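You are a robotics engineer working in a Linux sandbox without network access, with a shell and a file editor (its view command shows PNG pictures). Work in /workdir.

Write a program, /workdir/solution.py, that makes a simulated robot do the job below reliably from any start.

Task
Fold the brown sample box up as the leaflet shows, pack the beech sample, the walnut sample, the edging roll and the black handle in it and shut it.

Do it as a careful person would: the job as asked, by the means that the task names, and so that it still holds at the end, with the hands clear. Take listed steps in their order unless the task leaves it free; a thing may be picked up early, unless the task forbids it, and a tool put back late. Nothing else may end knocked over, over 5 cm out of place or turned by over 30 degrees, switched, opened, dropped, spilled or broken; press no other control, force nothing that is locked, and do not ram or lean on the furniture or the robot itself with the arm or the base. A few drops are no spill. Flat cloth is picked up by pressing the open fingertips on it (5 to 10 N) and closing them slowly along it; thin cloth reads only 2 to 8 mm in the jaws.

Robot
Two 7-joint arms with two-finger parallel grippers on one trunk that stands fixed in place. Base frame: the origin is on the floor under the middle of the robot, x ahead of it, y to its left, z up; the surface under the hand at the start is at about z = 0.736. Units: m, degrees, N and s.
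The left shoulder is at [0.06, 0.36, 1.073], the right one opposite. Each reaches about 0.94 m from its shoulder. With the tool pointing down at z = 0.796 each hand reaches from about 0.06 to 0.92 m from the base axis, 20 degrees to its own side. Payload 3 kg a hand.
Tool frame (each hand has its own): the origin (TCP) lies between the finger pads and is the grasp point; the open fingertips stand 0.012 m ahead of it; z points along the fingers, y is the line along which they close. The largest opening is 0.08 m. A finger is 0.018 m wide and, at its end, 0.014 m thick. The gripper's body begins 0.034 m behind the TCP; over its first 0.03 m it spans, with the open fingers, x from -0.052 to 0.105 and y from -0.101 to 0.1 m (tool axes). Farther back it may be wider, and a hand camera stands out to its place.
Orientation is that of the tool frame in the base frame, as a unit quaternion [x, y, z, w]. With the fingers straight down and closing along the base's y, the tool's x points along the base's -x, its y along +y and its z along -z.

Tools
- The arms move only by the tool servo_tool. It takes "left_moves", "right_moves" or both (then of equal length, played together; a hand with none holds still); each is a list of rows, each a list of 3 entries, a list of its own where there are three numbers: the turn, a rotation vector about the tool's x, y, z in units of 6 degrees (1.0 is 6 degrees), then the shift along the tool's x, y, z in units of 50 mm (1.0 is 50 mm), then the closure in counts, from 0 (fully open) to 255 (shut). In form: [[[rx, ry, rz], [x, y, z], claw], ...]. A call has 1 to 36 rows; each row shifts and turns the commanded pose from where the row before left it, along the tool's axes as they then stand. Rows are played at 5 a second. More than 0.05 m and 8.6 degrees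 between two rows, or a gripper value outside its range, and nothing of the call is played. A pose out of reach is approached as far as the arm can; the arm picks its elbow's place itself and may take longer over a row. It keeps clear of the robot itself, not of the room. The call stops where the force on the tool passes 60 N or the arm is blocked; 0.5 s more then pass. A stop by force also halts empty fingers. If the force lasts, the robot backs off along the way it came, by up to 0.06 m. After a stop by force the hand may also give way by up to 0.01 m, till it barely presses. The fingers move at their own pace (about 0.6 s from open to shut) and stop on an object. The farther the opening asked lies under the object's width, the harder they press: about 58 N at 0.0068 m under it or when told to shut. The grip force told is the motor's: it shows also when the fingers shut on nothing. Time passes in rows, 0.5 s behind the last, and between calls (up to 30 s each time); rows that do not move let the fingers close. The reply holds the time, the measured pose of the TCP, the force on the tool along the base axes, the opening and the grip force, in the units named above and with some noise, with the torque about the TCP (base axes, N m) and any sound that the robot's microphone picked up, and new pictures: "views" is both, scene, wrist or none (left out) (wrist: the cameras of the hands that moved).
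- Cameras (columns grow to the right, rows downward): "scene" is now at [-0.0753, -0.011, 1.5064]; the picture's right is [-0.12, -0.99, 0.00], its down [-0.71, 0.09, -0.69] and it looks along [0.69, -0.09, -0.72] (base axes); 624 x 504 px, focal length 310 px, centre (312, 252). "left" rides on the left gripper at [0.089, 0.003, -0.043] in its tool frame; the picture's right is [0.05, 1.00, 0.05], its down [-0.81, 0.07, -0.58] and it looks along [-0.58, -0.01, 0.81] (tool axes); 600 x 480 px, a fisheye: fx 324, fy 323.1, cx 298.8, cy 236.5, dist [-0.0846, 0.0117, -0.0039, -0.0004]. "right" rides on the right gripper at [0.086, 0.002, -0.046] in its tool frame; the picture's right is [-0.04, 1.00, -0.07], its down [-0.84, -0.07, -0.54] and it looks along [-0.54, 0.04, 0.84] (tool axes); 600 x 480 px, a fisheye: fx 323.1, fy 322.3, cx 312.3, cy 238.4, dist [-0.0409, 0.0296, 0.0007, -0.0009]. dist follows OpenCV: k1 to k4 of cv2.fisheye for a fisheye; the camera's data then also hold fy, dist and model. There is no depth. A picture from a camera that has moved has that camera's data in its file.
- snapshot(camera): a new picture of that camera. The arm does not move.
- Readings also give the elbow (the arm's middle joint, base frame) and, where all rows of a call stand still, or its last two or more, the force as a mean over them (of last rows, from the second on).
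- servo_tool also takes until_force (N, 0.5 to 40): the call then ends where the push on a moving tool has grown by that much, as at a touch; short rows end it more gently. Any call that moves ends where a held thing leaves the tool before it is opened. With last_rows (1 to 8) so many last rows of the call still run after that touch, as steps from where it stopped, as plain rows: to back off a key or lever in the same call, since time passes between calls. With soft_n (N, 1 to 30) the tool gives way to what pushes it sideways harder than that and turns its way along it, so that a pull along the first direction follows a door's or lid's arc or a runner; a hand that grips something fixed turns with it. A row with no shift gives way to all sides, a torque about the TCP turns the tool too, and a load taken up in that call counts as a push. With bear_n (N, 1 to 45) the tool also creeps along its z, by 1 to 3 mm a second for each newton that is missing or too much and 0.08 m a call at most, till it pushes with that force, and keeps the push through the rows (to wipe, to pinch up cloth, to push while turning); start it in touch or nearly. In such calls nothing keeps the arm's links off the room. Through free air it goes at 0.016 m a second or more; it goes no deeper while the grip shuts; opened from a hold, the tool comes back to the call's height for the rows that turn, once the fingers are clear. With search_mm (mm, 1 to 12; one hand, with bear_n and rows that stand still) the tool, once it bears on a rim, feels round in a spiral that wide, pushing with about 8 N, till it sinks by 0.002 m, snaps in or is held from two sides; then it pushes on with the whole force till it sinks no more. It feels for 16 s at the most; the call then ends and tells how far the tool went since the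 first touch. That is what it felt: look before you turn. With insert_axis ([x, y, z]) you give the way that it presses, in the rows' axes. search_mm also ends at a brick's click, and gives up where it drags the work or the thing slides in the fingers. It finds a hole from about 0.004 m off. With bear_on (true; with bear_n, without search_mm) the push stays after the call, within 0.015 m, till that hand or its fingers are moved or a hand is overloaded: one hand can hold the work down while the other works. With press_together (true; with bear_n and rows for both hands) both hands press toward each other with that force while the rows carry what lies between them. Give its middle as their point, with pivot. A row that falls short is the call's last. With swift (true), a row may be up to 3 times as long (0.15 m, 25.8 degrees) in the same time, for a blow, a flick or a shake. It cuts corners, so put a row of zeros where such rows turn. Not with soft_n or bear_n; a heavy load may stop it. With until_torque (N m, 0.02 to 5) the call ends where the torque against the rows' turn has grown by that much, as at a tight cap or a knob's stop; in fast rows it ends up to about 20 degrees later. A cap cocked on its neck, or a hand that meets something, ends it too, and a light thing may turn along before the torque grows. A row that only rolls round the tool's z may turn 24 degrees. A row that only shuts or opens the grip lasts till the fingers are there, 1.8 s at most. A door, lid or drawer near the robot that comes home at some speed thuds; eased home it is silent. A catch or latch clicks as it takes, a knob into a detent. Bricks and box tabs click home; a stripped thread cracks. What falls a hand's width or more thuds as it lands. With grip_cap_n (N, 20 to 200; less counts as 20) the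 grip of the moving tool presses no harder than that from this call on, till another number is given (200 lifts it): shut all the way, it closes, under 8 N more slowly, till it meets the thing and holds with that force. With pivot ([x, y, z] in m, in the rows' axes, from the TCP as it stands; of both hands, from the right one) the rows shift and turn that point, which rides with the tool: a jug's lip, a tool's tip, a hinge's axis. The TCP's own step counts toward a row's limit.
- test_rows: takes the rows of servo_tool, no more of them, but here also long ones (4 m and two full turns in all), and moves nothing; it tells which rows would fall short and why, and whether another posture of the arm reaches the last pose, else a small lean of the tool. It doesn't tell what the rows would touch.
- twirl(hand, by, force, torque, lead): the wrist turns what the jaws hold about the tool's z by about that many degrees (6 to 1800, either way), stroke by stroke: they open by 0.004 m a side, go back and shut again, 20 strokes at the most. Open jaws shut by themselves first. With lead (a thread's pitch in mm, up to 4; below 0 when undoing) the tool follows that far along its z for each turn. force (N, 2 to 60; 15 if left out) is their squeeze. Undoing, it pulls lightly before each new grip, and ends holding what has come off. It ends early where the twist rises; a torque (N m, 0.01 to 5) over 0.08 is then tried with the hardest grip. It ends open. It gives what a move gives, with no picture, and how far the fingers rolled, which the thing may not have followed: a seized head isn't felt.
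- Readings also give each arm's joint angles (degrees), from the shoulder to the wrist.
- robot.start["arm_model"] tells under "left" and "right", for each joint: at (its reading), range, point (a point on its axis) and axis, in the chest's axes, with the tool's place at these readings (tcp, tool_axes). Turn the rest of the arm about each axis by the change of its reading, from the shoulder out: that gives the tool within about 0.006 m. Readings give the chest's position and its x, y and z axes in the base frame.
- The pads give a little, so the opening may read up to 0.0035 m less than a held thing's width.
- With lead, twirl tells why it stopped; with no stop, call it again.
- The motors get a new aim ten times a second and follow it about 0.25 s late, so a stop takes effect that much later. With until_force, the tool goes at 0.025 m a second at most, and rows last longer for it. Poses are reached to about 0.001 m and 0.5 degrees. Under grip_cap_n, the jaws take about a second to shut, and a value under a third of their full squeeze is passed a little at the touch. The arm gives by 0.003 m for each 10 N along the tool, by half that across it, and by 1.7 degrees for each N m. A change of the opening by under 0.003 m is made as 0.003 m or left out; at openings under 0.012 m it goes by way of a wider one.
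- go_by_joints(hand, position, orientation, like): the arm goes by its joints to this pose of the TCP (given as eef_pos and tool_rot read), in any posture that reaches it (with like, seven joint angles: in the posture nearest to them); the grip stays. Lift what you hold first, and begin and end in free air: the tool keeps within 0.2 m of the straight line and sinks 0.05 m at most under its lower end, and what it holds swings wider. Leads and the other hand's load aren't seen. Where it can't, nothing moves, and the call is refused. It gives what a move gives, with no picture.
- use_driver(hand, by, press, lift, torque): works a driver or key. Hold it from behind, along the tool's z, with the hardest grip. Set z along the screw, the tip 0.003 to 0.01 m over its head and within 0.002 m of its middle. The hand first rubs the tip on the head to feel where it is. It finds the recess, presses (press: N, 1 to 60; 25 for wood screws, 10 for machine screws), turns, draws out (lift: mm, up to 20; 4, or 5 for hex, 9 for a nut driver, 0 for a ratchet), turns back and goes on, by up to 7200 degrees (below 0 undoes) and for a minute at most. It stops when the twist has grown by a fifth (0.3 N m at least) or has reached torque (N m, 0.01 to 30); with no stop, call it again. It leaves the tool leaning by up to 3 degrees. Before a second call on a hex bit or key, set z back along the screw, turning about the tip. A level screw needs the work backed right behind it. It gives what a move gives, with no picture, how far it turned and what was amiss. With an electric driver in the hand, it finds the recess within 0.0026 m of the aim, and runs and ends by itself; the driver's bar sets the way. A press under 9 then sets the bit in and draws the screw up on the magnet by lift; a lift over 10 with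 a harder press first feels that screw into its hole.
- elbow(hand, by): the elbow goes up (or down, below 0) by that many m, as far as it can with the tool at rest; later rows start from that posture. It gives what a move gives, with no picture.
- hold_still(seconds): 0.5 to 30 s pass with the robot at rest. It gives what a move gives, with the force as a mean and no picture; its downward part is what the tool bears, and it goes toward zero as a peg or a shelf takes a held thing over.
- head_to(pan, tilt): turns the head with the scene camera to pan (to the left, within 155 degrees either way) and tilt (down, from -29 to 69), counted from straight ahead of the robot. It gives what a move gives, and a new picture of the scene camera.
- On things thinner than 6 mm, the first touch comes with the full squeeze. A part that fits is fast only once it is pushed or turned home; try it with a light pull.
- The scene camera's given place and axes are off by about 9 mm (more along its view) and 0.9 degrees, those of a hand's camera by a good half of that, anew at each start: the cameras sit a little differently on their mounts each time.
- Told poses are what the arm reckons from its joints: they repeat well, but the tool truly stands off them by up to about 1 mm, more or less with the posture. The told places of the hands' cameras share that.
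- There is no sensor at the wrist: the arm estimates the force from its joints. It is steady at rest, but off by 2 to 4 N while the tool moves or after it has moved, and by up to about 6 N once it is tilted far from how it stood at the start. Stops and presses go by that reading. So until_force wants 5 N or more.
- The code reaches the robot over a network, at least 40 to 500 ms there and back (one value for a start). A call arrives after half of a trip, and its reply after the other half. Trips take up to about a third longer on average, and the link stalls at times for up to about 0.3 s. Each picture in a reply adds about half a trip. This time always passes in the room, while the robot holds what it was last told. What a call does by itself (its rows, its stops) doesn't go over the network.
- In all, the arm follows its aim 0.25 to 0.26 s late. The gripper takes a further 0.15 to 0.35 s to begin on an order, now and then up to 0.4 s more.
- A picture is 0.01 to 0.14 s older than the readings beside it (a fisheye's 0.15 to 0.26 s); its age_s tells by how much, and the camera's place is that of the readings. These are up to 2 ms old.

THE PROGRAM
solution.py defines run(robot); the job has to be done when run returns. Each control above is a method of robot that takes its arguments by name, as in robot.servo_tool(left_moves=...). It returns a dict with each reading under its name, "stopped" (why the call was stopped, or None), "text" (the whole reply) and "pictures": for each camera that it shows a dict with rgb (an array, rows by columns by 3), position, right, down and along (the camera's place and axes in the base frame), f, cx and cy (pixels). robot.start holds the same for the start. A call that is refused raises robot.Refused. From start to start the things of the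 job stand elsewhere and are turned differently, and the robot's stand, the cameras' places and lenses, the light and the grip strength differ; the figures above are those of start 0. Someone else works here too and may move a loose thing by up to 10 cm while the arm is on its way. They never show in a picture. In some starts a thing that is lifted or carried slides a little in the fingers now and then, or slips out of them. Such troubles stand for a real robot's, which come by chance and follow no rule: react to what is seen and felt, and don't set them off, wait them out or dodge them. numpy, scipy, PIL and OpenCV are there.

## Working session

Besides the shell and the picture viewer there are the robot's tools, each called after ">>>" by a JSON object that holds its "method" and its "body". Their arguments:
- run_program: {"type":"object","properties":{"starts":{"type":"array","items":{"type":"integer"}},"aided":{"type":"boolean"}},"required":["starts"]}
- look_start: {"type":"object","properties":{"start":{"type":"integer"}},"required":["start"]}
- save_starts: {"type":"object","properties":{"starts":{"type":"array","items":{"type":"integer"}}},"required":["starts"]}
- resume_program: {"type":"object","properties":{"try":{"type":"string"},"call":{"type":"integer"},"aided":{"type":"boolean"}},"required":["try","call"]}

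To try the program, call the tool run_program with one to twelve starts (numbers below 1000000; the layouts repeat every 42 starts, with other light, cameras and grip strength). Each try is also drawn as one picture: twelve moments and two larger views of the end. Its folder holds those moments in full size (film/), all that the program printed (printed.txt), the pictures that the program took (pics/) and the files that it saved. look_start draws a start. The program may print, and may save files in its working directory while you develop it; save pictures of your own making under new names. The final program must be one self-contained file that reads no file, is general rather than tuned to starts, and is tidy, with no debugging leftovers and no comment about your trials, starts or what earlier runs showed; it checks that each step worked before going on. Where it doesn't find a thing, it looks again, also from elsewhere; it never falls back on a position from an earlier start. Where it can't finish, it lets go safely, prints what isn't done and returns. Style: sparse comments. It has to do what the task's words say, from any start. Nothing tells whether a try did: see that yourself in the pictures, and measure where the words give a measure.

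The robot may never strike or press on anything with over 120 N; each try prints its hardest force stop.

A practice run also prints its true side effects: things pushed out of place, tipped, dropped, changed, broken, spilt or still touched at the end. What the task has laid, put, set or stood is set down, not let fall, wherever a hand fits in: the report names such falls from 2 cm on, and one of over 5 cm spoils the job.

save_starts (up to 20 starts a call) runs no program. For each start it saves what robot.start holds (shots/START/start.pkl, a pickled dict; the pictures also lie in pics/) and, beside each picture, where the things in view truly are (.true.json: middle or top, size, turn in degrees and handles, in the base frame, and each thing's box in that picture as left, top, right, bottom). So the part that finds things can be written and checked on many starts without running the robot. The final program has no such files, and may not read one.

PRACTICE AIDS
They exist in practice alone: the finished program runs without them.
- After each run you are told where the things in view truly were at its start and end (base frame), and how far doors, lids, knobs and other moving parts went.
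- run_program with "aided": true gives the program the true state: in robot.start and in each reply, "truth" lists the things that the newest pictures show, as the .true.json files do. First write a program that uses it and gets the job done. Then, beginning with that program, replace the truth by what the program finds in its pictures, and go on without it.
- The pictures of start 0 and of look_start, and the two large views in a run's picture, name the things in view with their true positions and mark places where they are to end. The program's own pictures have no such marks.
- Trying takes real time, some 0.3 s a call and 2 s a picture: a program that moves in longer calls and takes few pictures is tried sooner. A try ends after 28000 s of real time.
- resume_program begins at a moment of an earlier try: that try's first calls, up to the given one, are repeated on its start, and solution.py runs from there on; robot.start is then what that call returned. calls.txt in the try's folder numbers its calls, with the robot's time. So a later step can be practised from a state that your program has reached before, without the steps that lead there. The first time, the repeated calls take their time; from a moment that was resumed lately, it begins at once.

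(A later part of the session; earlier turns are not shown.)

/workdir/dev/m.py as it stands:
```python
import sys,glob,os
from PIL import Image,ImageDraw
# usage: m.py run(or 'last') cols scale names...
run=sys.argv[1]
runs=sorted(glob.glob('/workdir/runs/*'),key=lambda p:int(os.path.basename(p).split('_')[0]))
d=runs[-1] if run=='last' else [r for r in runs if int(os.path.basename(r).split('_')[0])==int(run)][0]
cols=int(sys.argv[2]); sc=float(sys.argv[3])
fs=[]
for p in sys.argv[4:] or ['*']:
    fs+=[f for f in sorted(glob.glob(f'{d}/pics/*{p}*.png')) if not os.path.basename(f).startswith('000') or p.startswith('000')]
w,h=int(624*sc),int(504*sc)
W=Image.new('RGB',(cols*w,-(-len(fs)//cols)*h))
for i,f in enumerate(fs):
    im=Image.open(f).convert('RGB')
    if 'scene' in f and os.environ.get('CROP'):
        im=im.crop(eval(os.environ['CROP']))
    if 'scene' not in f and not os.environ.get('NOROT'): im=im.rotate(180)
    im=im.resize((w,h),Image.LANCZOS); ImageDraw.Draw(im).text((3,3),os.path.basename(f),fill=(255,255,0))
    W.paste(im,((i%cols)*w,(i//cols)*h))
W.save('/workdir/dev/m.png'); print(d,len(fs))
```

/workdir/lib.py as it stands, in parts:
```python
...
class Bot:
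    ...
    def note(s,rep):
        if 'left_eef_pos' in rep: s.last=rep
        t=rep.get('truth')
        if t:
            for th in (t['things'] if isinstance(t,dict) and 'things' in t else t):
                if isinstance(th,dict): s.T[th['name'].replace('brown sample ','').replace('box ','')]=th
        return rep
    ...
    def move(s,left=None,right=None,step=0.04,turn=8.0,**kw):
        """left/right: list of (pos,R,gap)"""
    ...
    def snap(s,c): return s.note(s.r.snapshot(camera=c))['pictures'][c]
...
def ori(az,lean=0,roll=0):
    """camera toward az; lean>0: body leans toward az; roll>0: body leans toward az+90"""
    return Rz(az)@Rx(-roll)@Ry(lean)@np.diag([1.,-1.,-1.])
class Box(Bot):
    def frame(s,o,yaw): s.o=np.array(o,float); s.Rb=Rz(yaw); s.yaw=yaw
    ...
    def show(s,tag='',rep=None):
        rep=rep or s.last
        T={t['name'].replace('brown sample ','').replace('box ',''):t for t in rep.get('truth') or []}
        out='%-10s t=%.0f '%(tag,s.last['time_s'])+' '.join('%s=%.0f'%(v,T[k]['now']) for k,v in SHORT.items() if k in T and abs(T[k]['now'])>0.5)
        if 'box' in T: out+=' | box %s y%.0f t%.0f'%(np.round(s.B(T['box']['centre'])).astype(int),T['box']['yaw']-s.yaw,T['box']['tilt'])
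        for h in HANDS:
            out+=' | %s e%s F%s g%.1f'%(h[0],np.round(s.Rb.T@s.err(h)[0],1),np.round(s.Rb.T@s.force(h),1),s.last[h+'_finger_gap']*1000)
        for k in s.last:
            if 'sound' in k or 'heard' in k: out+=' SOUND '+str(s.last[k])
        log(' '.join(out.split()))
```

>>> {"method": "run_program", "body": {"starts": [0], "aided": true}}

```text
start 0: the program ran to its end; ended at 86 s after 37 calls; force stops 0; side effects: sb box is still touched; picture: runs/011_start0/film.png
truly, at the start (base frame, m): brown sample box middle [0.551, 0.012, 0.737], turned 82.0 degrees; beech sample middle [0.739, -0.143, 0.745], turned -3.0 degrees; brown sample box inside top [0.549, 0.012, 0.738], turned 82.0 degrees; walnut sample middle [0.663, -0.218, 0.745], turned 61.0 degrees; edging roll middle [0.682, -0.309, 0.746], turned -154.0 degrees; black handle middle [0.889, -0.161, 0.742], turned 94.0 degrees; brown sample box right side middle [0.566, 0.122, 0.737], turned to 0.0 degrees (shut 90.0, open 0.0); brown sample box right front ear middle [0.672, 0.108, 0.737], turned to -0.0 degrees (shut 90.0, open 0.0); brown sample box right back ear middle [0.461, 0.136, 0.737], turned to 0.0 degrees (shut 90.0, open 0.0); brown sample box front wall middle [0.656, -0.002, 0.737], turned to -0.0 degrees (shut 90.0, open 0.0); brown sample box wall top middle [0.684, -0.006, 0.737], turned to -0.0 degrees (shut 90.0, open 0.0); brown sample box back wall middle [0.445, 0.026, 0.737], turned to -0.0 degrees (shut 90.0, open 0.0); brown sample box inner wall middle [0.711, -0.01, 0.737], turned to 0.0 degrees (shut 90.0, open 0.0); brown sample box left side middle [0.536, -0.098, 0.737], turned to 0.0 degrees (shut 90.0, open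 0.0); brown sample box left front ear middle [0.643, -0.112, 0.737], turned to -0.0 degrees (shut 90.0, open 0.0); brown sample box right lid wing middle [0.356, 0.14, 0.737], turned to 0.0 degrees (shut 90.0, open 0.0)
truly, at the end (base frame, m): brown sample box middle [0.552, 0.012, 0.737], turned 82.0 degrees; beech sample middle [0.739, -0.143, 0.745], turned -3.0 degrees; brown sample box inside top [0.55, 0.012, 0.738], turned 82.0 degrees; walnut sample middle [0.663, -0.218, 0.745], turned 61.0 degrees; edging roll middle [0.682, -0.309, 0.746], turned -154.0 degrees; black handle middle [0.889, -0.161, 0.742], turned 94.0 degrees; brown sample box left side middle [0.537, -0.098, 0.737], turned to 0.7 degrees (shut 90.0, open 0.0); brown sample box right side middle [0.567, 0.122, 0.737], turned to 0.0 degrees (shut 90.0, open 0.0); brown sample box front wall middle [0.657, -0.002, 0.737], turned to -0.0 degrees (shut 90.0, open 0.0); brown sample box back wall middle [0.447, 0.026, 0.737], turned to 0.0 degrees (shut 90.0, open 0.0); brown sample box left back ear middle [0.432, -0.084, 0.737], turned to 0.0 degrees (shut 90.0, open 0.0); brown sample box left front ear middle [0.644, -0.113, 0.737], turned to 0.0 degrees (shut 90.0, open 0.0); brown sample box wall top middle [0.685, -0.006, 0.737], turned to -0.0 degrees (shut 90.0, open 0.0); brown sample box right back ear middle [0.462, 0.136, 0.737], turned to 0.0 degrees (shut 90.0, open 0.0); brown sample box right front ear middle [0.673, 0.107, 0.737], turned to -0.0 degrees (shut 90.0, open 0.0); brown sample box inner wall middle [0.712, -0.01, 0.737], turned to -0.0 degrees (shut 90.0, open 0.0)
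truly, parts that move: brown sample box right side turns from 90 (shut) to 0 (open) degrees: 0 at the start, 0 to 0 on the way, 0 at the end; brown sample box right front ear turns from 90 (shut) to 0 (open) degrees: -0 at the start, -0 to -0 on the way, -0 at the end; brown sample box right back ear turns from 90 (shut) to 0 (open) degrees: 0 at the start, 0 to 0 on the way, 0 at the end; brown sample box front wall turns from 90 (shut) to 0 (open) degrees: -0 at the start, -0 to -0 on the way, -0 at the end; brown sample box wall top turns from 90 (shut) to 0 (open) degrees: -0 at the start, -0 to -0 on the way, -0 at the end; brown sample box back wall turns from 90 (shut) to 0 (open) degrees: -0 at the start, -0 to -0 on the way, 0 at the end; brown sample box inner wall turns from 90 (shut) to 0 (open) degrees: 0 at the start, 0 to 0 on the way, -0 at the end; brown sample box left side turns from 90 (shut) to 0 (open) degrees: 0 at the start, 0 to 4 on the way, 0.7 at the end
```

```bash
cd /workdir; dev/p
```

```text
== /workdir/runs/011_start0
over t=4 | box [0 0 1] y-0 t0 | l e[-0.7 0.4 -0.2] F[-0. 0.2 -1.1] g59.9 | r e[-0.3 -0.5 0. ] F[-1.6 -0.7 -0.7] g40.0
hold t=6 | box [0 0 1] y-0 t0 | l e[-0.7 -0.3 10.5] F[ 1.3 5.2 22. ] g59.9 | r e[-0.4 0.1 0.8] F[-0.8 -0.2 1.3] g40.0
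pre2.5 t=8 | box [0 0 1] y-0 t0 | l e[-0.7 -0.3 10.5] F[ 1.2 4.8 21.4] g59.9 | r e[-2.3 -0. 0.3] F[-4.9 0.1 1.8] g40.3
a3 t=9 Ls=1 | box [0 0 1] y-0 t0 | l e[-0.7 -0.3 10.5] F[ 1.4 4.9 21.3] g59.9 | r e[-2.4 0.2 -0.9] F[-4.1 -0.6 -0.7] g40.0
a6 t=10 Ls=4 | box [0 0 1] y-0 t0 | l e[-0.7 -0.3 10.5] F[ 1.3 4.8 21.3] g59.9 | r e[-2.2 0.1 -1.2] F[-4.7 -0.8 -2. ] g40.0
a10 t=11 Ls=1 | box [0 0 1] y-0 t0 | l e[-0.7 -0.3 10.5] F[ 0.8 4. 20.2] g59.9 | r e[-0.3 0.4 0.6] F[ 0.7 -0.5 -0.4] g40.0
pre4.0 t=14 | box [0 0 1] y-0 t0 | l e[-0.7 -0.4 10.5] F[ 1.3 4.9 21.6] g59.9 | r e[-3.8 0.2 0. ] F[-10.3 1. 3.2] g40.3
a3 t=14 Ls=1 | box [0 0 1] y-0 t0 | l e[-0.7 -0.4 10.5] F[ 1.5 4.9 21.6] g59.9 | r e[-3.6 0.2 -1.7] F[-9.6 0.6 -0.6] g40.3
a6 t=15 Ls=4 | box [0 0 1] y-0 t0 | l e[-0.7 -0.4 10.5] F[ 1.4 4.9 21.6] g59.9 | r e[-3.5 0.1 -1.7] F[-9. 0.7 -1.2] g40.3
a10 t=16 Ls=1 | box [0 0 1] y-0 t0 | l e[-0.6 -0.5 10.5] F[ 0.2 4.4 21.5] g59.9 | r e[0.5 0.3 0.7] F[ 0.7 -0. 0. ] g40.0
pre6.0 t=19 | box [0 0 1] y-0 t0 | l e[-0.6 -0.5 10.5] F[ 1. 5. 21.6] g59.9 | r e[-5.4 0. 0.3] F[-15. -0.7 1.9] g40.0
a3 t=20 Ls=1 | box [0 0 1] y-0 t0 | l e[-0.6 -0.6 10.5] F[ 1.2 5.2 21.9] g59.9 | r e[-5.5 0.1 -1.1] F[-14.6 -1.4 -1.1] g40.0
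a6 t=21 Ls=4 | box [0 0 1] y-0 t0 | l e[-0.6 -0.6 10.5] F[ 1.4 5.4 22.5] g59.9 | r e[-5.4 -0.1 -0.6] F[-14.7 -1. -0.4] g40.0
a10 t=22 Ls=1 | box [0 0 1] y-0 t0 | l e[-0.5 -0.6 10.5] F[ 0.3 4.6 21.3] g59.9 | r e[0.4 0.2 0.3] F[-2. -0.8 -0.4] g40.0
back t=24 Ls=1 | box [0 0 1] y-0 t0 | l e[-0.5 -0.7 10.5] F[ 1.2 5.2 22.5] g59.9 | r e[ 0.6 -0.7 0. ] F[ 1. 0.4 -0.1] g40.0
wait t=35 Ls=1 | box [0 0 1] y-0 t0 | l e[-0.6 -0.8 10.5] F[ 0.7 4.3 21.7] g59.9 | r e[ 0.6 -0.6 -0.1] F[ 0.9 0.3 -0.3] g40.0
x110 t=39 Ls=1 | box [0 0 1] y-0 t0 | l e[-0.6 -0.9 10.4] F[ 0.6 4.9 21.7] g59.9 | r e[ 0.7 -0.5 -0.3] F[0.6 0.4 0.2] g40.0
x100 t=40 Ls=1 | box [0 0 1] y-0 t0 | l e[-0.6 -0.9 10.4] F[ 1. 5.1 21.8] g59.9 | r e[ 0.6 -0.5 0. ] F[-0.6 -0.5 0.5] g40.0
x95 t=41 Ls=1 | box [0 0 1] y-0 t0 | l e[-0.6 -0.9 10.4] F[ 0.7 4.8 21.6] g59.9 | r e[ 0.6 -0.7 -0.4] F[-2.2 -0.3 0.8] g40.0
x90 t=42 Ls=1 | box [0 0 1] y-0 t0 | l e[-0.6 -1. 10.4] F[ 0.7 4.7 21.5] g59.9 | r e[ 0.4 -0.8 0.4] F[-0.1 0.1 -0.3] g40.0
x85 t=43 Ls=1 | box [0 0 1] y-0 t0 | l e[-0.6 -1. 10.4] F[ 0.1 4.6 21.6] g59.9 | r e[ 0.7 -0.3 0.1] F[-1.1 -0.9 0.8] g40.0
back t=45 Ls=1 | box [0 0 1] y-0 t0 | l e[-0.7 -1.1 10.4] F[ 1. 4.9 22.1] g59.9 | r e[ 0.5 -0.6 0.2] F[0.1 0.5 0.4] g40.0
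x80 t=47 Ls=1 | box [ 0 -1 1] y-0 t0 | l e[-0.7 -1.1 10.4] F[ 0.7 4.9 22. ] g59.9 | r e[-0.1 -1.2 0.6] F[-0.5 -0.5 -0.3] g40.0
back t=48 Ls=1 | box [ 0 -1 1] y-0 t0 | l e[-0.7 -1.1 10.4] F[ 1. 4.5 21.5] g59.9 | r e[0.9 0.1 0.4] F[-0.1 -0.8 -0.1] g40.0
x75 t=50 Ls=1 | box [ 0 -1 1] y-0 t0 | l e[-0.7 -1.2 10.4] F[ 0.1 4.8 22.3] g59.9 | r e[ 0.6 0.1 -0. ] F[-0.3 0.1 -0.7] g40.0
back t=51 Ls=1 | box [ 0 -1 1] y-0 t0 | l e[-0.7 -1.2 10.4] F[ 1.1 4.6 22. ] g59.9 | r e[ 0.8 -0.1 0.5] F[ 1. -0.5 0.6] g40.0
x70 t=53 Ls=1 | box [ 0 -1 1] y-0 t0 | l e[-0.7 -1.2 10.4] F[-0.3 4.2 21.5] g59.9 | r e[ 0.2 -0.4 -0. ] F[-0.7 -0.5 0. ] g40.0
back t=54 Ls=1 | box [ 0 -1 1] y-0 t0 | l e[-0.7 -1.2 10.4] F[ 1.3 4.3 21.6] g59.9 | r e[0.9 0.2 0.2] F[-0.4 -0.4 0.3] g40.0
wait t=85 Ls=1 | box [ 0 -1 1] y-0 t0 | l e[-0.8 -1.5 10.5] F[ 0.1 3.1 21.3] g59.9 | r e[ 0.7 -0.1 0.2] F[-0.7 -0.4 0.8] g40.0
```

```bash
cd /workdir; cat > solution.py <<'E'
import sys,os
sys.path.insert(0,'/workdir')
from lib import *
def run(robot):
    b=Box(robot); b.frame([0.551,0.012,0.7358],82.35)
    W=b.W
    b.move(left=[W([40,0,150],ori(0,30),60),W([40,0,10],ori(0,30),60,(9,0,12))],right=[W([-172,0,150],ori(180),0)])
    b.move(left=[W([40,0,-8],ori(0,30),60,(9,0,12))],step=0.004); b.show('hold')
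    tests=[('x0',ori(180),(-9,0,12),0),('x-10',ori(180,-10),(-9,0,12),0),('x+8',ori(180,8),(-9,0,12),2),('y0',ori(90),(0,-14,12),0),('y-5',ori(90,0,-5),(0,-14,12),0),('y+3',ori(90,0,3),(0,-14,12),1.4)]
    for name,R,at,dz in tests:
        if name[0]=='y' and (R@at)[0]<0: at=(0,14,12)
        b.move(right=[W([-150,0,25],R,None,at),W([-145,0,dz+3],R,None,at),W([-145,0,dz-1],R,None,at)]); b.show(name)
        pre=4
        b.move(right=[W([-(135.7-pre),0,dz-0.3],R,None,at)],step=0.003); b.show('pre%.1f'%pre)
        r=49.2-pre
        b.move(right=[W([-(86.5+r*np.cos(t)),0,dz+r*np.sin(t)],R,None,at) for t in np.radians([6,12])]); b.show('a12')
        b.note(robot.hold_still(seconds=2)); b.show('wait')
        b.move(right=[W([-150,0,12],R,None,at)],step=0.01); b.show('back')
        b.move(right=[W([-150,0,25],R,None,at),W([-125,0,25],R,None,at),W([-125,0,8],R,None,at),W([-125,0,2],R,None,at),W([-125,0,25],R,None,at)]); b.show('flat')
E
```

```text
(no output)
```

>>> {"method": "run_program", "body": {"starts": [0], "aided": true}}

```text
start 0: the program ran to its end; ended at 64 s after 38 calls; force stops 0; side effects: sb box is still touched; picture: runs/012_start0/film.png
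truly, at the start (base frame, m): brown sample box middle [0.551, 0.012, 0.737], turned 82.0 degrees; beech sample middle [0.739, -0.143, 0.745], turned -3.0 degrees; brown sample box inside top [0.549, 0.012, 0.738], turned 82.0 degrees; walnut sample middle [0.663, -0.218, 0.745], turned 61.0 degrees; edging roll middle [0.682, -0.309, 0.746], turned -154.0 degrees; black handle middle [0.889, -0.161, 0.742], turned 94.0 degrees; brown sample box right side middle [0.566, 0.122, 0.737], turned to 0.0 degrees (shut 90.0, open 0.0); brown sample box right front ear middle [0.672, 0.108, 0.737], turned to -0.0 degrees (shut 90.0, open 0.0); brown sample box right back ear middle [0.461, 0.136, 0.737], turned to 0.0 degrees (shut 90.0, open 0.0); brown sample box front wall middle [0.656, -0.002, 0.737], turned to -0.0 degrees (shut 90.0, open 0.0); brown sample box wall top middle [0.684, -0.006, 0.737], turned to -0.0 degrees (shut 90.0, open 0.0); brown sample box back wall middle [0.445, 0.026, 0.737], turned to -0.0 degrees (shut 90.0, open 0.0); brown sample box inner wall middle [0.711, -0.01, 0.737], turned to 0.0 degrees (shut 90.0, open 0.0); brown sample box left side middle [0.536, -0.098, 0.737], turned to 0.0 degrees (shut 90.0, open 0.0); brown sample box left front ear middle [0.643, -0.112, 0.737], turned to -0.0 degrees (shut 90.0, open 0.0); brown sample box right lid wing middle [0.356, 0.14, 0.737], turned to 0.0 degrees (shut 90.0, open 0.0)
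truly, at the end (base frame, m): brown sample box middle [0.552, 0.012, 0.737], turned 82.0 degrees; beech sample middle [0.739, -0.143, 0.745], turned -3.0 degrees; brown sample box inside top [0.551, 0.012, 0.738], turned 82.0 degrees; walnut sample middle [0.663, -0.218, 0.745], turned 61.0 degrees; edging roll middle [0.682, -0.309, 0.746], turned -154.0 degrees; black handle middle [0.889, -0.161, 0.742], turned 94.0 degrees; brown sample box left side middle [0.537, -0.098, 0.737], turned to -0.0 degrees (shut 90.0, open 0.0); brown sample box right side middle [0.567, 0.122, 0.737], turned to 0.0 degrees (shut 90.0, open 0.0); brown sample box back wall middle [0.447, 0.026, 0.737], turned to 0.0 degrees (shut 90.0, open 0.0); brown sample box front wall middle [0.658, -0.002, 0.737], turned to 0.0 degrees (shut 90.0, open 0.0); brown sample box left back ear middle [0.433, -0.084, 0.737], turned to 0.0 degrees (shut 90.0, open 0.0); brown sample box left front ear middle [0.644, -0.112, 0.737], turned to 0.0 degrees (shut 90.0, open 0.0); brown sample box right back ear middle [0.462, 0.136, 0.737], turned to 0.0 degrees (shut 90.0, open 0.0); brown sample box right front ear middle [0.674, 0.108, 0.737], turned to -0.0 degrees (shut 90.0, open 0.0); brown sample box wall top middle [0.685, -0.006, 0.737], turned to -0.0 degrees (shut 90.0, open 0.0); brown sample box inner wall middle [0.712, -0.01, 0.737], turned to -0.0 degrees (shut 90.0, open 0.0)
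truly, parts that move: brown sample box right side turns from 90 (shut) to 0 (open) degrees: 0 at the start, 0 to 0 on the way, 0 at the end; brown sample box right front ear turns from 90 (shut) to 0 (open) degrees: -0 at the start, -0 to -0 on the way, -0 at the end; brown sample box right back ear turns from 90 (shut) to 0 (open) degrees: 0 at the start, 0 to 0 on the way, 0 at the end; brown sample box front wall turns from 90 (shut) to 0 (open) degrees: -0 at the start, -0 to -0 on the way, 0 at the end; brown sample box wall top turns from 90 (shut) to 0 (open) degrees: -0 at the start, -0 to -0 on the way, -0 at the end; brown sample box back wall turns from 90 (shut) to 0 (open) degrees: -0 at the start, -0 to -0 on the way, 0 at the end; brown sample box inner wall turns from 90 (shut) to 0 (open) degrees: 0 at the start, 0 to 0 on the way, -0 at the end; brown sample box left side turns from 90 (shut) to 0 (open) degrees: 0 at the start, 0 to 9.8 on the way, -0 at the end
```

```bash
cd /workdir; dev/p | sed 's/| l e[^|]*|/|/'
```

```text
== /workdir/runs/012_start0
hold t=6 | box [0 0 1] y-0 t0 | r e[-0.4 0. 0.7] F[-1.5 -0.9 -0.2] g0.0
x0 t=8 | box [0 0 1] y-0 t0 | r e[0.1 0.2 1.3] F[-1.8 0.3 1.4] g0.0
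pre4.0 t=9 | box [0 0 1] y-0 t0 | r e[-3.6 -0.4 0.2] F[-9.9 -1.3 1.2] g0.0
a12 t=10 Ls=1 | box [0 0 1] y-0 t0 | r e[-0.3 0.3 0.5] F[-0.9 -1.4 -0.7] g0.0
wait t=13 Ls=1 | box [0 0 1] y-0 t0 | r e[-0.8 0.2 0.4] F[-0.9 -0.7 -0.3] g0.0
back t=14 Ls=1 | box [0 0 1] y-0 t0 | r e[0.1 0.2 0.9] F[-0.9 0.3 0.6] g0.0
flat t=16 Ls=1 | box [0 0 1] y-0 t0 | r e[-0. -0.4 0. ] F[-0.2 -0.7 -1.4] g0.0
x-10 t=17 Ls=1 | box [0 0 1] y-0 t0 | r e[-0.5 0. 1.1] F[-0.2 -0.9 0.8] g0.0
pre4.0 t=18 | box [0 0 1] y-0 t0 | r e[-3.9 -0.5 0.4] F[-10.1 -0. 2.3] g0.0
a12 t=20 Ls=10 | box [0 0 1] y-0 t0 | r e[-4.2 -0.4 -1.6] F[-8.2 -3.9 -1.1] g0.0
wait t=22 Ls=10 | box [0 0 1] y-0 t0 | r e[-4.1 -0.4 -1.6] F[-8. -3.4 -1. ] g0.0
back t=23 | box [0 0 1] y-0 t0 | r e[0.2 0.2 0.2] F[ 0.1 -0.8 -0.2] g0.0
flat t=26 | box [0 0 1] y-0 t0 | r e[-0.4 -0.8 -0.2] F[-0.4 -0.5 -0.3] g0.0
x+8 t=27 | box [0 0 1] y-0 t0 | r e[-0.8 -1.1 1.5] F[-3.3 0.8 4.9] g0.0
pre4.0 t=29 | box [0 0 1] y-0 t0 | r e[-3.5 -1.7 0.9] F[-11.1 -0.3 2.8] g0.0
a12 t=30 | box [ 0 -1 1] y-0 t0 | r e[ 0.4 -0.7 0.3] F[-0.8 -0.6 -0.9] g0.0
wait t=32 | box [ 0 -1 1] y-0 t0 | r e[ 0.3 -0.8 0.4] F[-0.8 -0.7 -1. ] g0.0
back t=33 | box [ 0 -1 1] y-0 t0 | r e[ 1.2 -0.6 0.2] F[ 1.6 -0.2 -0.2] g0.0
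flat t=35 | box [ 0 -1 1] y-0 t0 | r e[ 0. -0.2 -0.3] F[-0.9 -0. -0.4] g0.0
y0 t=38 | box [ 0 -1 1] y-0 t0 | r e[ 0.5 -0.6 0.9] F[-2.2 0.1 4.1] g0.0
pre4.0 t=40 | box [ 0 -1 1] y-0 t0 | r e[-2.7 -0.8 0.3] F[-8.4 -1.6 3.7] g0.0
a12 t=41 Ls=9 | box [ 0 -1 1] y-0 t0 | r e[-3. -0.8 -1.9] F[-9.6 -2.5 -1.9] g0.0
wait t=44 Ls=9 | box [ 0 -1 1] y-0 t0 | r e[-2.9 -0.8 -1.9] F[-9.6 -2.2 -1.7] g0.0
back t=45 | box [ 0 -1 1] y-0 t0 | r e[ 1.5 -0.8 -0.2] F[-1.1 -1.2 0.7] g0.0
flat t=46 | box [ 0 -1 1] y-0 t0 | r e[ 0.5 -0.2 -0.2] F[-0. -1.2 -1.3] g0.0
y-5 t=48 | box [ 0 -1 1] y-0 t0 | r e[ 0.7 -0.3 0.8] F[-0. 1.7 1.6] g0.0
pre4.0 t=49 | box [ 0 -1 1] y-0 t0 | r e[-2.7 -1. 0.4] F[-9.3 -1.8 1.9] g0.0
a12 t=50 Ls=9 | box [ 0 -1 1] y-0 t0 | r e[-3.1 -0.9 -2.2] F[-9.9 -2.2 -2.6] g0.0
wait t=53 Ls=9 | box [ 0 -1 1] y-0 t0 | r e[-3. -0.8 -2.2] F[-9.8 -2. -2.3] g0.0
back t=54 | box [ 0 -1 1] y-0 t0 | r e[ 0.9 -0.8 0.1] F[-0.8 -0.6 -0.7] g0.0
flat t=55 | box [ 0 -1 1] y-0 t0 | r e[-0.4 -0.4 -0.2] F[-0.8 -0.5 0.5] g0.0
y+3 t=57 | box [ 0 -1 1] y-0 t0 | r e[ 0.1 -0.9 1.1] F[-1.8 0.5 1.9] g0.0
pre4.0 t=58 | box [ 0 -1 1] y-0 t0 | r e[-2.4 -0.2 0.3] F[-10.3 0.3 2.5] g0.0
a12 t=59 Ls=9 | box [ 0 -1 1] y-0 t0 | r e[-2.3 -0.4 -1.4] F[-9.1 -0.8 -3.3] g0.0
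wait t=62 Ls=9 | box [ 0 -1 1] y-0 t0 | r e[-2.3 -0.5 -1.4] F[-8.6 -1. -3.3] g0.0
back t=63 | box [ 0 -1 1] y-0 t0 | r e[ 0.5 -0.4 -0.1] F[ 0.2 -1.4 0.1] g0.0
flat t=64 | box [ 0 -1 1] y-0 t0 | r e[ 0.4 -0.7 -0.2] F[-0.7 0.2 -1.1] g0.0
```

```bash
cd /workdir; cat > solution.py <<'E'
import sys,os
sys.path.insert(0,'/workdir')
from lib import *
def run(robot):
    b=Box(robot); b.frame([0.551,0.012,0.7358],82.35)
    W=b.W
    b.move(left=[W([40,0,150],ori(0,30),60),W([40,0,10],ori(0,30),60,(9,0,12))],right=[W([-172,0,150],ori(90),0)])
    b.move(left=[W([40,0,-8],ori(0,30),60,(9,0,12))],step=0.004); b.show('hold')
    R=ori(90); at=(0,14,12)
    b.move(right=[W([-150,0,25],R,None,at),W([-145,0,3],R,None,at),W([-145,0,-1],R,None,at)])
    pre=4
    b.move(right=[W([-(135.7-pre),0,-0.3],R,None,at)],step=0.003); b.show('pre%.1f'%pre)
    r=49.2-pre
    for a in (10,20,30,40,50,60,70):
        t=np.radians(a)
        b.move(right=[W([-(86.5+r*np.cos(t)+2*np.sin(t)),0,r*np.sin(t)-a*0.05],ori(90,0,a*0.4),None,at)]); b.show('a%d'%a)
    for x in (95,88,82):
        b.move(right=[W([-x,0,38],ori(90,0,35),None,at)]); b.show('x%d'%x)
    b.snap('scene');b.snap('right')
    b.move(right=[W([-160,0,38],ori(90,0,35),None,at)],step=0.01); b.show('back')
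    b.note(robot.hold_still(seconds=10)); b.show('wait')
    b.move(right=[W([-180,0,35],ori(90),None,at),W([-180,0,35],ori(180,0),40),W([-160,0,30],ori(180,40),None,(-9,0,12))])
    for x in (80,70,62):
        b.move(right=[W([-x,0,30],ori(180,40),None,(-9,0,12))],step=0.01); b.show('x%d'%x)
        b.move(right=[W([-130,0,30],ori(180,40),None,(-9,0,12))],step=0.01); b.show('back')
    for i in range(3):
        b.note(robot.hold_still(seconds=20)); b.show('wait')
    b.snap('scene');b.snap('right')
E
```

```text
(no output)
```

>>> {"method": "run_program", "body": {"starts": [0], "aided": true}}

```text
start 0: the program ran to its end; ended at 110 s after 30 calls; force stops 0; side effects: sb box is still touched; picture: runs/013_start0/film.png
truly, at the start (base frame, m): brown sample box middle [0.551, 0.012, 0.737], turned 82.0 degrees; beech sample middle [0.739, -0.143, 0.745], turned -3.0 degrees; brown sample box inside top [0.549, 0.012, 0.738], turned 82.0 degrees; walnut sample middle [0.663, -0.218, 0.745], turned 61.0 degrees; edging roll middle [0.682, -0.309, 0.746], turned -154.0 degrees; black handle middle [0.889, -0.161, 0.742], turned 94.0 degrees; brown sample box right side middle [0.566, 0.122, 0.737], turned to 0.0 degrees (shut 90.0, open 0.0); brown sample box right front ear middle [0.672, 0.108, 0.737], turned to -0.0 degrees (shut 90.0, open 0.0); brown sample box right back ear middle [0.461, 0.136, 0.737], turned to 0.0 degrees (shut 90.0, open 0.0); brown sample box front wall middle [0.656, -0.002, 0.737], turned to -0.0 degrees (shut 90.0, open 0.0); brown sample box wall top middle [0.684, -0.006, 0.737], turned to -0.0 degrees (shut 90.0, open 0.0); brown sample box back wall middle [0.445, 0.026, 0.737], turned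 to -0.0 degrees (shut 90.0, open 0.0); brown sample box inner wall middle [0.711, -0.01, 0.737], turned to 0.0 degrees (shut 90.0, open 0.0); brown sample box left side middle [0.536, -0.098, 0.737], turned to 0.0 degrees (shut 90.0, open 0.0); brown sample box left front ear middle [0.643, -0.112, 0.737], turned to -0.0 degrees (shut 90.0, open 0.0); brown sample box right lid wing middle [0.356, 0.14, 0.737], turned to 0.0 degrees (shut 90.0, open 0.0)
truly, at the end (base frame, m): brown sample box middle [0.553, 0.012, 0.737], turned 82.0 degrees; beech sample middle [0.739, -0.143, 0.745], turned -3.0 degrees; brown sample box inside top [0.551, 0.012, 0.738], turned 82.0 degrees; walnut sample middle [0.663, -0.218, 0.745], turned 61.0 degrees; edging roll middle [0.682, -0.309, 0.746], turned -154.0 degrees; black handle middle [0.889, -0.161, 0.742], turned 94.0 degrees; brown sample box left side middle [0.54, -0.084, 0.759], turned to 65.7 degrees (shut 90.0, open 0.0); brown sample box right side middle [0.568, 0.122, 0.737], turned to 0.0 degrees (shut 90.0, open 0.0); brown sample box front wall middle [0.658, -0.003, 0.737], turned to -0.0 degrees (shut 90.0, open 0.0); brown sample box back wall middle [0.448, 0.026, 0.737], turned to 0.0 degrees (shut 90.0, open 0.0); brown sample box left back ear middle [0.435, -0.07, 0.759], turned to 0.0 degrees (shut 90.0, open 0.0); brown sample box left front ear middle [0.646, -0.098, 0.759], turned to 0.0 degrees (shut 90.0, open 0.0); brown sample box right back ear middle [0.463, 0.136, 0.737], turned to 0.0 degrees (shut 90.0, open 0.0); brown sample box right front ear middle [0.674, 0.107, 0.737], turned to -0.0 degrees (shut 90.0, open 0.0); brown sample box wall top middle [0.686, -0.006, 0.737], turned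 to -0.0 degrees (shut 90.0, open 0.0); brown sample box inner wall middle [0.713, -0.01, 0.737], turned to -0.0 degrees (shut 90.0, open 0.0)
truly, parts that move: brown sample box right side turns from 90 (shut) to 0 (open) degrees: 0 at the start, 0 to 0 on the way, 0 at the end; brown sample box right front ear turns from 90 (shut) to 0 (open) degrees: -0 at the start, -0 to -0 on the way, -0 at the end; brown sample box right back ear turns from 90 (shut) to 0 (open) degrees: 0 at the start, 0 to 0 on the way, 0 at the end; brown sample box front wall turns from 90 (shut) to 0 (open) degrees: -0 at the start, -0 to -0 on the way, -0 at the end; brown sample box wall top turns from 90 (shut) to 0 (open) degrees: -0 at the start, -0 to -0 on the way, -0 at the end; brown sample box back wall turns from 90 (shut) to 0 (open) degrees: -0 at the start, -0 to -0 on the way, 0 at the end; brown sample box inner wall turns from 90 (shut) to 0 (open) degrees: 0 at the start, 0 to 0 on the way, -0 at the end; brown sample box left side turns from 90 (shut) to 0 (open) degrees: 0 at the start, 0 to 131.6 on the way, 65.7 at the end
```

```bash
cd /workdir; dev/p | sed 's/| l e[^|]*|/|/'; python3 dev/m.py last 4 0.7
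```

```text
== /workdir/runs/013_start0
hold t=6 | box [0 0 1] y-0 t0 | r e[-0.5 0.2 -0.1] F[-2.3 -0.9 0.7] g0.0
pre4.0 t=9 | box [0 0 1] y-0 t0 | r e[-2.7 0.1 0.2] F[-6.8 -0.4 1.2] g0.0
a10 t=10 Ls=7 | box [0 0 1] y-0 t0 | r e[-2.7 0.3 -1.3] F[-7.3 -0.7 -3. ] g0.0
a20 t=11 Ls=14 | box [0 0 1] y-0 t0 | r e[-3.2 0.5 -1.9] F[-8.3 -0.6 -4.8] g0.0
a30 t=11 Ls=24 | box [0 0 1] y-0 t0 | r e[-3.6 0.3 -0.9] F[-10.4 -1.2 -2.4] g0.0
a40 t=12 Ls=34 | box [0 0 1] y-0 t0 | r e[-3.5 0.3 0.6] F[-10.7 1.6 0.4] g0.0
a50 t=13 Ls=43 | box [0 0 1] y-0 t0 | r e[-3.7 -0.1 1.8] F[-12.8 4.4 5.7] g0.0
a60 t=14 Ls=56 | box [0 0 1] y-0 t0 | r e[-1.5 -0.6 1.7] F[-5.7 1.4 1.3] g0.0
a70 t=15 Ls=65 | box [0 0 1] y-0 t0 | r e[-1. -0.5 0.7] F[-4.4 -0.2 1. ] g0.0
x95 t=16 Ls=75 | box [0 0 1] y-0 t0 | r e[-1.8 -0.5 0.7] F[-6.1 -0.5 1.6] g0.0
x88 t=17 Ls=87 | box [0 0 1] y-0 t0 | r e[-1.4 -0.5 1.6] F[-5. 0.1 2.9] g0.0
x82 t=18 Ls=96 | box [0 0 1] y-0 t0 | r e[-1.2 -0.7 1.3] F[-5. -0.6 3. ] g0.0
back t=20 Ls=48 | box [0 0 1] y-0 t0 | r e[-0.1 -0.4 0.8] F[1.2 0.2 0.4] g0.0
wait t=31 Ls=48 | box [ 0 -1 1] y-0 t0 | r e[-0.1 -0.1 -0.1] F[0.7 0.3 0.6] g0.0
x80 t=39 Ls=104 | box [ 0 -1 1] y-0 t0 | r e[-1.1 -0.4 0.9] F[-5.7 0.1 1.4] g40.0
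back t=40 Ls=51 | box [ 0 -1 1] y-0 t0 | r e[ 0.5 -0.2 0.6] F[ 0.4 -0.9 0. ] g40.0
x70 t=42 Ls=121 | box [ 0 -1 1] y-0 t0 | r e[-1.5 -1.1 -0. ] F[-7.4 -0.8 -0.9] g39.8
back t=44 Ls=60 | box [ 0 -1 1] y-0 t0 | r e[0.4 0.1 0.3] F[ 0.1 -0.1 -0.2] g40.0
x62 t=46 Ls=132 | box [ 0 -1 1] y-0 t0 | r e[-2.1 -0.8 -0.4] F[-6.7 -0.1 -0.8] g40.0
back t=48 Ls=66 | box [ 0 -1 1] y-0 t0 | r e[ 0.3 -0.1 -0.6] F[-0.2 -0.7 -0.1] g40.0
wait t=69 Ls=66 | box [ 0 -1 1] y-0 t0 | r e[ 0.4 -0.2 -0.6] F[-0.3 -0.7 -0.1] g40.0
wait t=89 Ls=66 | box [ 0 -2 1] y-0 t0 | r e[ 0.4 -0.2 -0.6] F[-0.2 -0.7 -0.2] g40.0
wait t=110 Ls=66 | box [ 0 -2 1] y-0 t0 | r e[ 0.4 -0.2 -0.6] F[-0.4 -0.9 -0.1] g40.0
/workdir/runs/013_start0 4
```

View /workdir/dev/m.png

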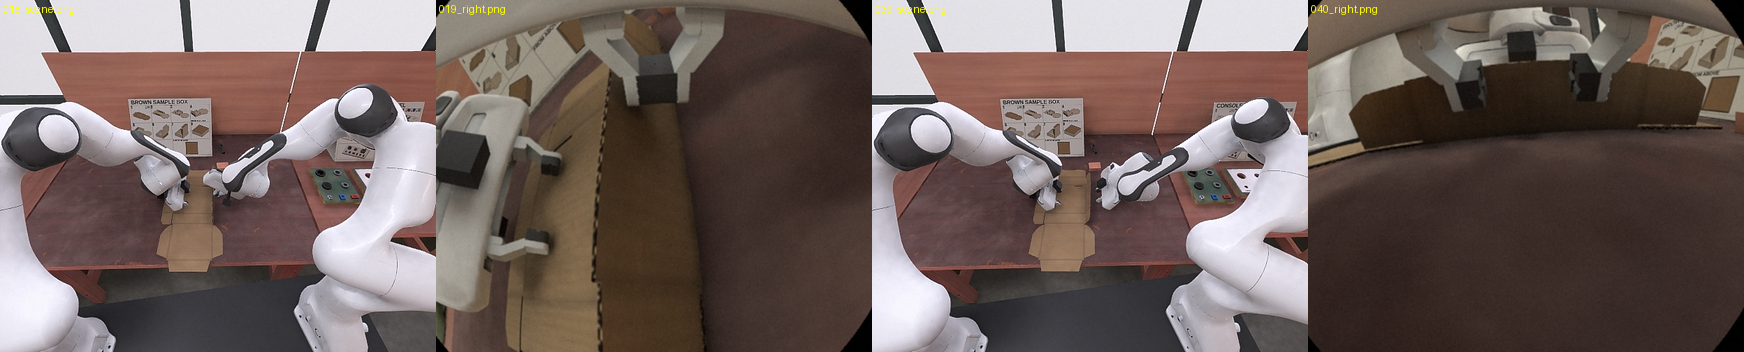

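```bash
cd /workdir; sed -n 22,30p runs/013_start0/calls.txt; cat > solution.py <<'E'
import sys,os
sys.path.insert(0,'/workdir')
from lib import *
def run(robot):
    b=Box(robot); b.frame([0.551,0.012,0.7358],82.35); b.lax=1
    W=b.W; b.snap('scene')
    R=ori(180,40); at=(-9,0,12)
    b.move(right=[W([-62,0,30],R,None,at)],step=0.01); b.show('x62')
    b.note(robot.hold_still(seconds=20)); b.show('wait')
    b.move(right=[W([-130,0,30],R,None,at)],step=0.01); b.show('back')
    b.move(left=[W([40,0,20],ori(0,30),60,(9,0,12)),W([110,0,20],ori(0,30),60,(9,0,12)),W([110,0,0],ori(0,30),60,(9,0,12))]); b.show('hold')
    R=ori(180,20)
    for a in (140,150,160,170,180):
        arc=[W([-86.5-38*np.cos(t)-2*np.sin(t),0,2+38*np.sin(t)-2*np.cos(t)+3],R,None,at) for t in np.radians(np.linspace(60,a,8))]
        b.move(right=arc); b.show('a%d'%a)
        if a==180: b.snap('right'); b.snap('left')
        b.move(right=arc[::-1]); b.show('back')
    b.snap('scene');b.snap('right')
E
```

```text
22 42.1 s servo_tool
23 44.0 s servo_tool
24 46.0 s servo_tool
25 48.2 s servo_tool
26 68.8 s hold_still
27 89.4 s hold_still
28 110.0 s hold_still
29 110.1 s snapshot
30 110.3 s snapshot
```

>>> {"method": "resume_program", "body": {"try": "013_start0", "call": 25, "aided": true}}

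```text
start 0: the program ran to its end; ended at 100 s after 19 calls; force stops 0; side effects: sb box right side is still touched; picture: runs/014_start0/film.png
truly, at the start (base frame, m): brown sample box middle [0.551, 0.012, 0.737], turned 82.0 degrees; beech sample middle [0.739, -0.143, 0.745], turned -3.0 degrees; brown sample box inside top [0.549, 0.012, 0.738], turned 82.0 degrees; walnut sample middle [0.663, -0.218, 0.745], turned 61.0 degrees; edging roll middle [0.682, -0.309, 0.746], turned -154.0 degrees; black handle middle [0.889, -0.161, 0.742], turned 94.0 degrees; brown sample box right side middle [0.566, 0.122, 0.737], turned to 0.0 degrees (shut 90.0, open 0.0); brown sample box right front ear middle [0.672, 0.108, 0.737], turned to -0.0 degrees (shut 90.0, open 0.0); brown sample box right back ear middle [0.461, 0.136, 0.737], turned to 0.0 degrees (shut 90.0, open 0.0); brown sample box front wall middle [0.656, -0.002, 0.737], turned to -0.0 degrees (shut 90.0, open 0.0); brown sample box wall top middle [0.684, -0.006, 0.737], turned to -0.0 degrees (shut 90.0, open 0.0); brown sample box back wall middle [0.445, 0.026, 0.737], turned to -0.0 degrees (shut 90.0, open 0.0); brown sample box inner wall middle [0.711, -0.01, 0.737], turned to 0.0 degrees (shut 90.0, open 0.0); brown sample box left side middle [0.536, -0.098, 0.737], turned to 0.0 degrees (shut 90.0, open 0.0); brown sample box left front ear middle [0.643, -0.112, 0.737], turned to -0.0 degrees (shut 90.0, open 0.0); brown sample box right lid wing middle [0.356, 0.14, 0.737], turned to 0.0 degrees (shut 90.0, open 0.0)
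truly, at the end (base frame, m): brown sample box middle [0.553, 0.012, 0.737], turned 82.0 degrees; beech sample middle [0.739, -0.143, 0.745], turned -3.0 degrees; brown sample box inside top [0.551, 0.012, 0.739], turned 82.0 degrees; walnut sample middle [0.663, -0.218, 0.745], turned 61.0 degrees; black handle middle [0.889, -0.161, 0.742], turned 94.0 degrees; brown sample box right side middle [0.568, 0.122, 0.737], turned to -0.0 degrees (shut 90.0, open 0.0); brown sample box left side middle [0.541, -0.075, 0.762], turned to 86.8 degrees (shut 90.0, open 0.0); brown sample box right back ear middle [0.463, 0.136, 0.737], turned to 0.3 degrees (shut 90.0, open 0.0); brown sample box left back ear middle [0.437, -0.07, 0.761], turned to -19.9 degrees (shut 90.0, open 0.0); brown sample box left front ear middle [0.644, -0.099, 0.761], turned to -19.7 degrees (shut 90.0, open 0.0); brown sample box right front ear middle [0.674, 0.108, 0.737], turned to 0.1 degrees (shut 90.0, open 0.0); brown sample box back wall middle [0.447, 0.026, 0.737], turned to 0.0 degrees (shut 90.0, open 0.0); brown sample box front wall middle [0.658, -0.002, 0.737], turned to 0.0 degrees (shut 90.0, open 0.0); brown sample box wall top middle [0.686, -0.006, 0.737], turned to -0.0 degrees (shut 90.0, open 0.0); brown sample box inner wall middle [0.713, -0.009, 0.737], turned to -0.0 degrees (shut 90.0, open 0.0); brown sample box right lid wing middle [0.358, 0.14, 0.737], turned to 0.0 degrees (shut 90.0, open 0.0)
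truly, parts that move: brown sample box right side turns from 90 (shut) to 0 (open) degrees: 0 at the start, 0 to 0 on the way, -0 at the end; brown sample box right front ear turns from 90 (shut) to 0 (open) degrees: -0 at the start, -0 to 0.1 on the way, 0.1 at the end; brown sample box right back ear turns from 90 (shut) to 0 (open) degrees: 0 at the start, 0 to 0.3 on the way, 0.3 at the end; brown sample box front wall turns from 90 (shut) to 0 (open) degrees: -0 at the start, -0 to -0 on the way, 0 at the end; brown sample box wall top turns from 90 (shut) to 0 (open) degrees: -0 at the start, -0 to -0 on the way, -0 at the end; brown sample box back wall turns from 90 (shut) to 0 (open) degrees: -0 at the start, -0 to -0 on the way, 0 at the end; brown sample box inner wall turns from 90 (shut) to 0 (open) degrees: 0 at the start, 0 to 0 on the way, -0 at the end; brown sample box left side turns from 90 (shut) to 0 (open) degrees: 0 at the start, 0 to 150.4 on the way, 86.8 at the end
```

```bash
cd /workdir; dev/p | sed 's/| l e[^|]*|/|/'; python3 dev/m.py last 4 0.7
```

```text
== /workdir/runs/014_start0
x62 t=50 Ls=132 | box [ 0 -1 1] y-0 t0 | r e[-1.6 -0.4 -0.6] F[-5.4 -0. 0.5] g40.0
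wait t=71 Ls=132 | box [ 0 -1 1] y-0 t0 | r e[-1.1 -0.6 -0.4] F[-3.8 -0.5 0.8] g40.0
back t=73 Ls=79 | box [ 0 -1 1] y-0 t0 | r e[ 0. 0.1 -0.3] F[0.9 0.4 1.6] g40.0
hold t=74 Ls=79 | box [ 0 -1 1] y-0 t0 | r e[ 0.9 0.1 -0.1] F[ 0.3 -1.3 1.9] g40.0
a140 t=77 Ls=133 | box [ 0 -1 1] y-0 t0 | r e[-0.9 -0.6 1.1] F[-3.1 -2.5 2.6] g40.0
back t=80 Ls=79 | box [ 0 -1 1] y-0 t0 | r e[ 0.3 -0.7 0.6] F[-0.9 -1.4 0.5] g40.0
a150 t=82 Ls=139 Lfe=-4 Lbe=-4 | box [ 0 -1 1] y-0 t0 | r e[-1.1 -1.1 3.9] F[-7.8 -0.3 10. ] g40.0
back t=85 Ls=80 Lfe=-1 Lbe=-1 | box [ 0 -2 1] y-0 t0 | r e[-0.1 -1. 0.8] F[-0.5 0.2 1. ] g40.0
a160 t=87 Ls=142 Lfe=-8 Lbe=-8 | box [ 0 -2 1] y-0 t0 | r e[-2.7 -1.1 8.1] F[-12.6 4. 17.1] g40.0
back t=89 Ls=82 Lfe=-3 Lbe=-3 | box [ 0 -2 1] y-0 t0 | r e[ 0.1 -1. 1.2] F[-0.3 -1. 0.4] g40.0
a170 t=91 Ls=145 Lfe=-15 Lbe=-15 | box [ 0 -2 1] y-0 t0 | r e[-3.5 -1.1 12.2] F[-16.3 7.8 29.5] g39.8
back t=94 Ls=84 Lfe=-8 Lbe=-8 | box [ 0 -2 1] y-0 t0 | r e[ 0.1 -1.3 0.1] F[ 0.2 -0.7 0.3] g40.0
a180 t=96 Ls=148 Lfe=-23 Lbe=-23 | box [ 0 -2 1] y-0 t0 | r e[-4.2 -1.1 16.2] F[-18.6 10.7 42.6] g39.8
back t=99 Ls=87 Lfe=-20 Lbe=-20 | box [ 0 -2 1] y-0 t0 | r e[ 0.1 -0.8 0.4] F[ 0.2 -0.2 0. ] g40.0
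/workdir/runs/014_start0 5
```

```bash
cd /workdir; sed -i "s/'%s=%.0f'%(v,T/'%s=%.1f'%(v,T/" lib.py; cat > solution.py <<'E'
import sys,os
sys.path.insert(0,'/workdir')
from lib import *
def run(robot):
    b=Box(robot); b.frame([0.551,0.012,0.7358],82.35); b.lax=1
    W=b.W; b.snap('scene')
    R=ori(180,40); at=(-9,0,12)
    for d in ([1],[3],[6],[12],[30],[30,30]):
        b.move(right=[W([-62,0,30],R,None,at)],step=0.02)
        for x in d: b.note(robot.hold_still(seconds=x))
        b.show('wait')
        b.move(right=[W([-130,0,30],R,None,at)],step=0.02); b.show('back')
    for i in range(3):
        b.note(robot.hold_still(seconds=30)); b.show('free')
E
```

```text
(no output)
```

>>> {"method": "resume_program", "body": {"try": "013_start0", "call": 25, "aided": true}}

```text
start 0: the program ran to its end; ended at 275 s after 23 calls; force stops 0; side effects: sb box is still touched; picture: runs/015_start0/film.png
truly, at the start (base frame, m): brown sample box middle [0.551, 0.012, 0.737], turned 82.0 degrees; beech sample middle [0.739, -0.143, 0.745], turned -3.0 degrees; brown sample box inside top [0.549, 0.012, 0.738], turned 82.0 degrees; walnut sample middle [0.663, -0.218, 0.745], turned 61.0 degrees; edging roll middle [0.682, -0.309, 0.746], turned -154.0 degrees; black handle middle [0.889, -0.161, 0.742], turned 94.0 degrees; brown sample box right side middle [0.566, 0.122, 0.737], turned to 0.0 degrees (shut 90.0, open 0.0); brown sample box right front ear middle [0.672, 0.108, 0.737], turned to -0.0 degrees (shut 90.0, open 0.0); brown sample box right back ear middle [0.461, 0.136, 0.737], turned to 0.0 degrees (shut 90.0, open 0.0); brown sample box front wall middle [0.656, -0.002, 0.737], turned to -0.0 degrees (shut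 90.0, open 0.0); brown sample box wall top middle [0.684, -0.006, 0.737], turned to -0.0 degrees (shut 90.0, open 0.0); brown sample box back wall middle [0.445, 0.026, 0.737], turned to -0.0 degrees (shut 90.0, open 0.0); brown sample box inner wall middle [0.711, -0.01, 0.737], turned to 0.0 degrees (shut 90.0, open 0.0); brown sample box left side middle [0.536, -0.098, 0.737], turned to 0.0 degrees (shut 90.0, open 0.0); brown sample box left front ear middle [0.643, -0.112, 0.737], turned to -0.0 degrees (shut 90.0, open 0.0); brown sample box right lid wing middle [0.356, 0.14, 0.737], turned to 0.0 degrees (shut 90.0, open 0.0)
truly, at the end (base frame, m): brown sample box middle [0.554, 0.012, 0.737], turned 82.0 degrees; beech sample middle [0.739, -0.143, 0.745], turned -3.0 degrees; brown sample box inside top [0.552, 0.012, 0.738], turned 82.0 degrees; walnut sample middle [0.663, -0.218, 0.745], turned 61.0 degrees; black handle middle [0.889, -0.161, 0.742], turned 94.0 degrees; brown sample box left side middle [0.541, -0.078, 0.761], turned to 78.6 degrees (shut 90.0, open 0.0); brown sample box right side middle [0.569, 0.122, 0.737], turned to 0.0 degrees (shut 90.0, open 0.0); brown sample box front wall middle [0.659, -0.002, 0.737], turned to -0.0 degrees (shut 90.0, open 0.0); brown sample box back wall middle [0.448, 0.026, 0.737], turned to 0.0 degrees (shut 90.0, open 0.0); brown sample box left back ear middle [0.437, -0.064, 0.761], turned to 0.0 degrees (shut 90.0, open 0.0); brown sample box left front ear middle [0.648, -0.093, 0.761], turned to 0.0 degrees (shut 90.0, open 0.0); brown sample box right back ear middle [0.464, 0.136, 0.737], turned to 0.0 degrees (shut 90.0, open 0.0); brown sample box right front ear middle [0.675, 0.108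, 0.737], turned to -0.0 degrees (shut 90.0, open 0.0); brown sample box wall top middle [0.687, -0.006, 0.737], turned to -0.0 degrees (shut 90.0, open 0.0); brown sample box inner wall middle [0.714, -0.01, 0.737], turned to -0.0 degrees (shut 90.0, open 0.0); brown sample box lid middle [0.348, 0.04, 0.737], turned to -0.0 degrees (shut 90.0, open 0.0)
truly, parts that move: brown sample box right side turns from 90 (shut) to 0 (open) degrees: 0 at the start, 0 to 0 on the way, 0 at the end; brown sample box right front ear turns from 90 (shut) to 0 (open) degrees: -0 at the start, -0 to -0 on the way, -0 at the end; brown sample box right back ear turns from 90 (shut) to 0 (open) degrees: 0 at the start, 0 to 0 on the way, 0 at the end; brown sample box front wall turns from 90 (shut) to 0 (open) degrees: -0 at the start, -0 to -0 on the way, -0 at the end; brown sample box wall top turns from 90 (shut) to 0 (open) degrees: -0 at the start, -0 to -0 on the way, -0 at the end; brown sample box back wall turns from 90 (shut) to 0 (open) degrees: -0 at the start, -0 to -0 on the way, 0 at the end; brown sample box inner wall turns from 90 (shut) to 0 (open) degrees: 0 at the start, 0 to 0 on the way, -0 at the end; brown sample box left side turns from 90 (shut) to 0 (open) degrees: 0 at the start, 0 to 132.4 on the way, 78.6 at the end
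```

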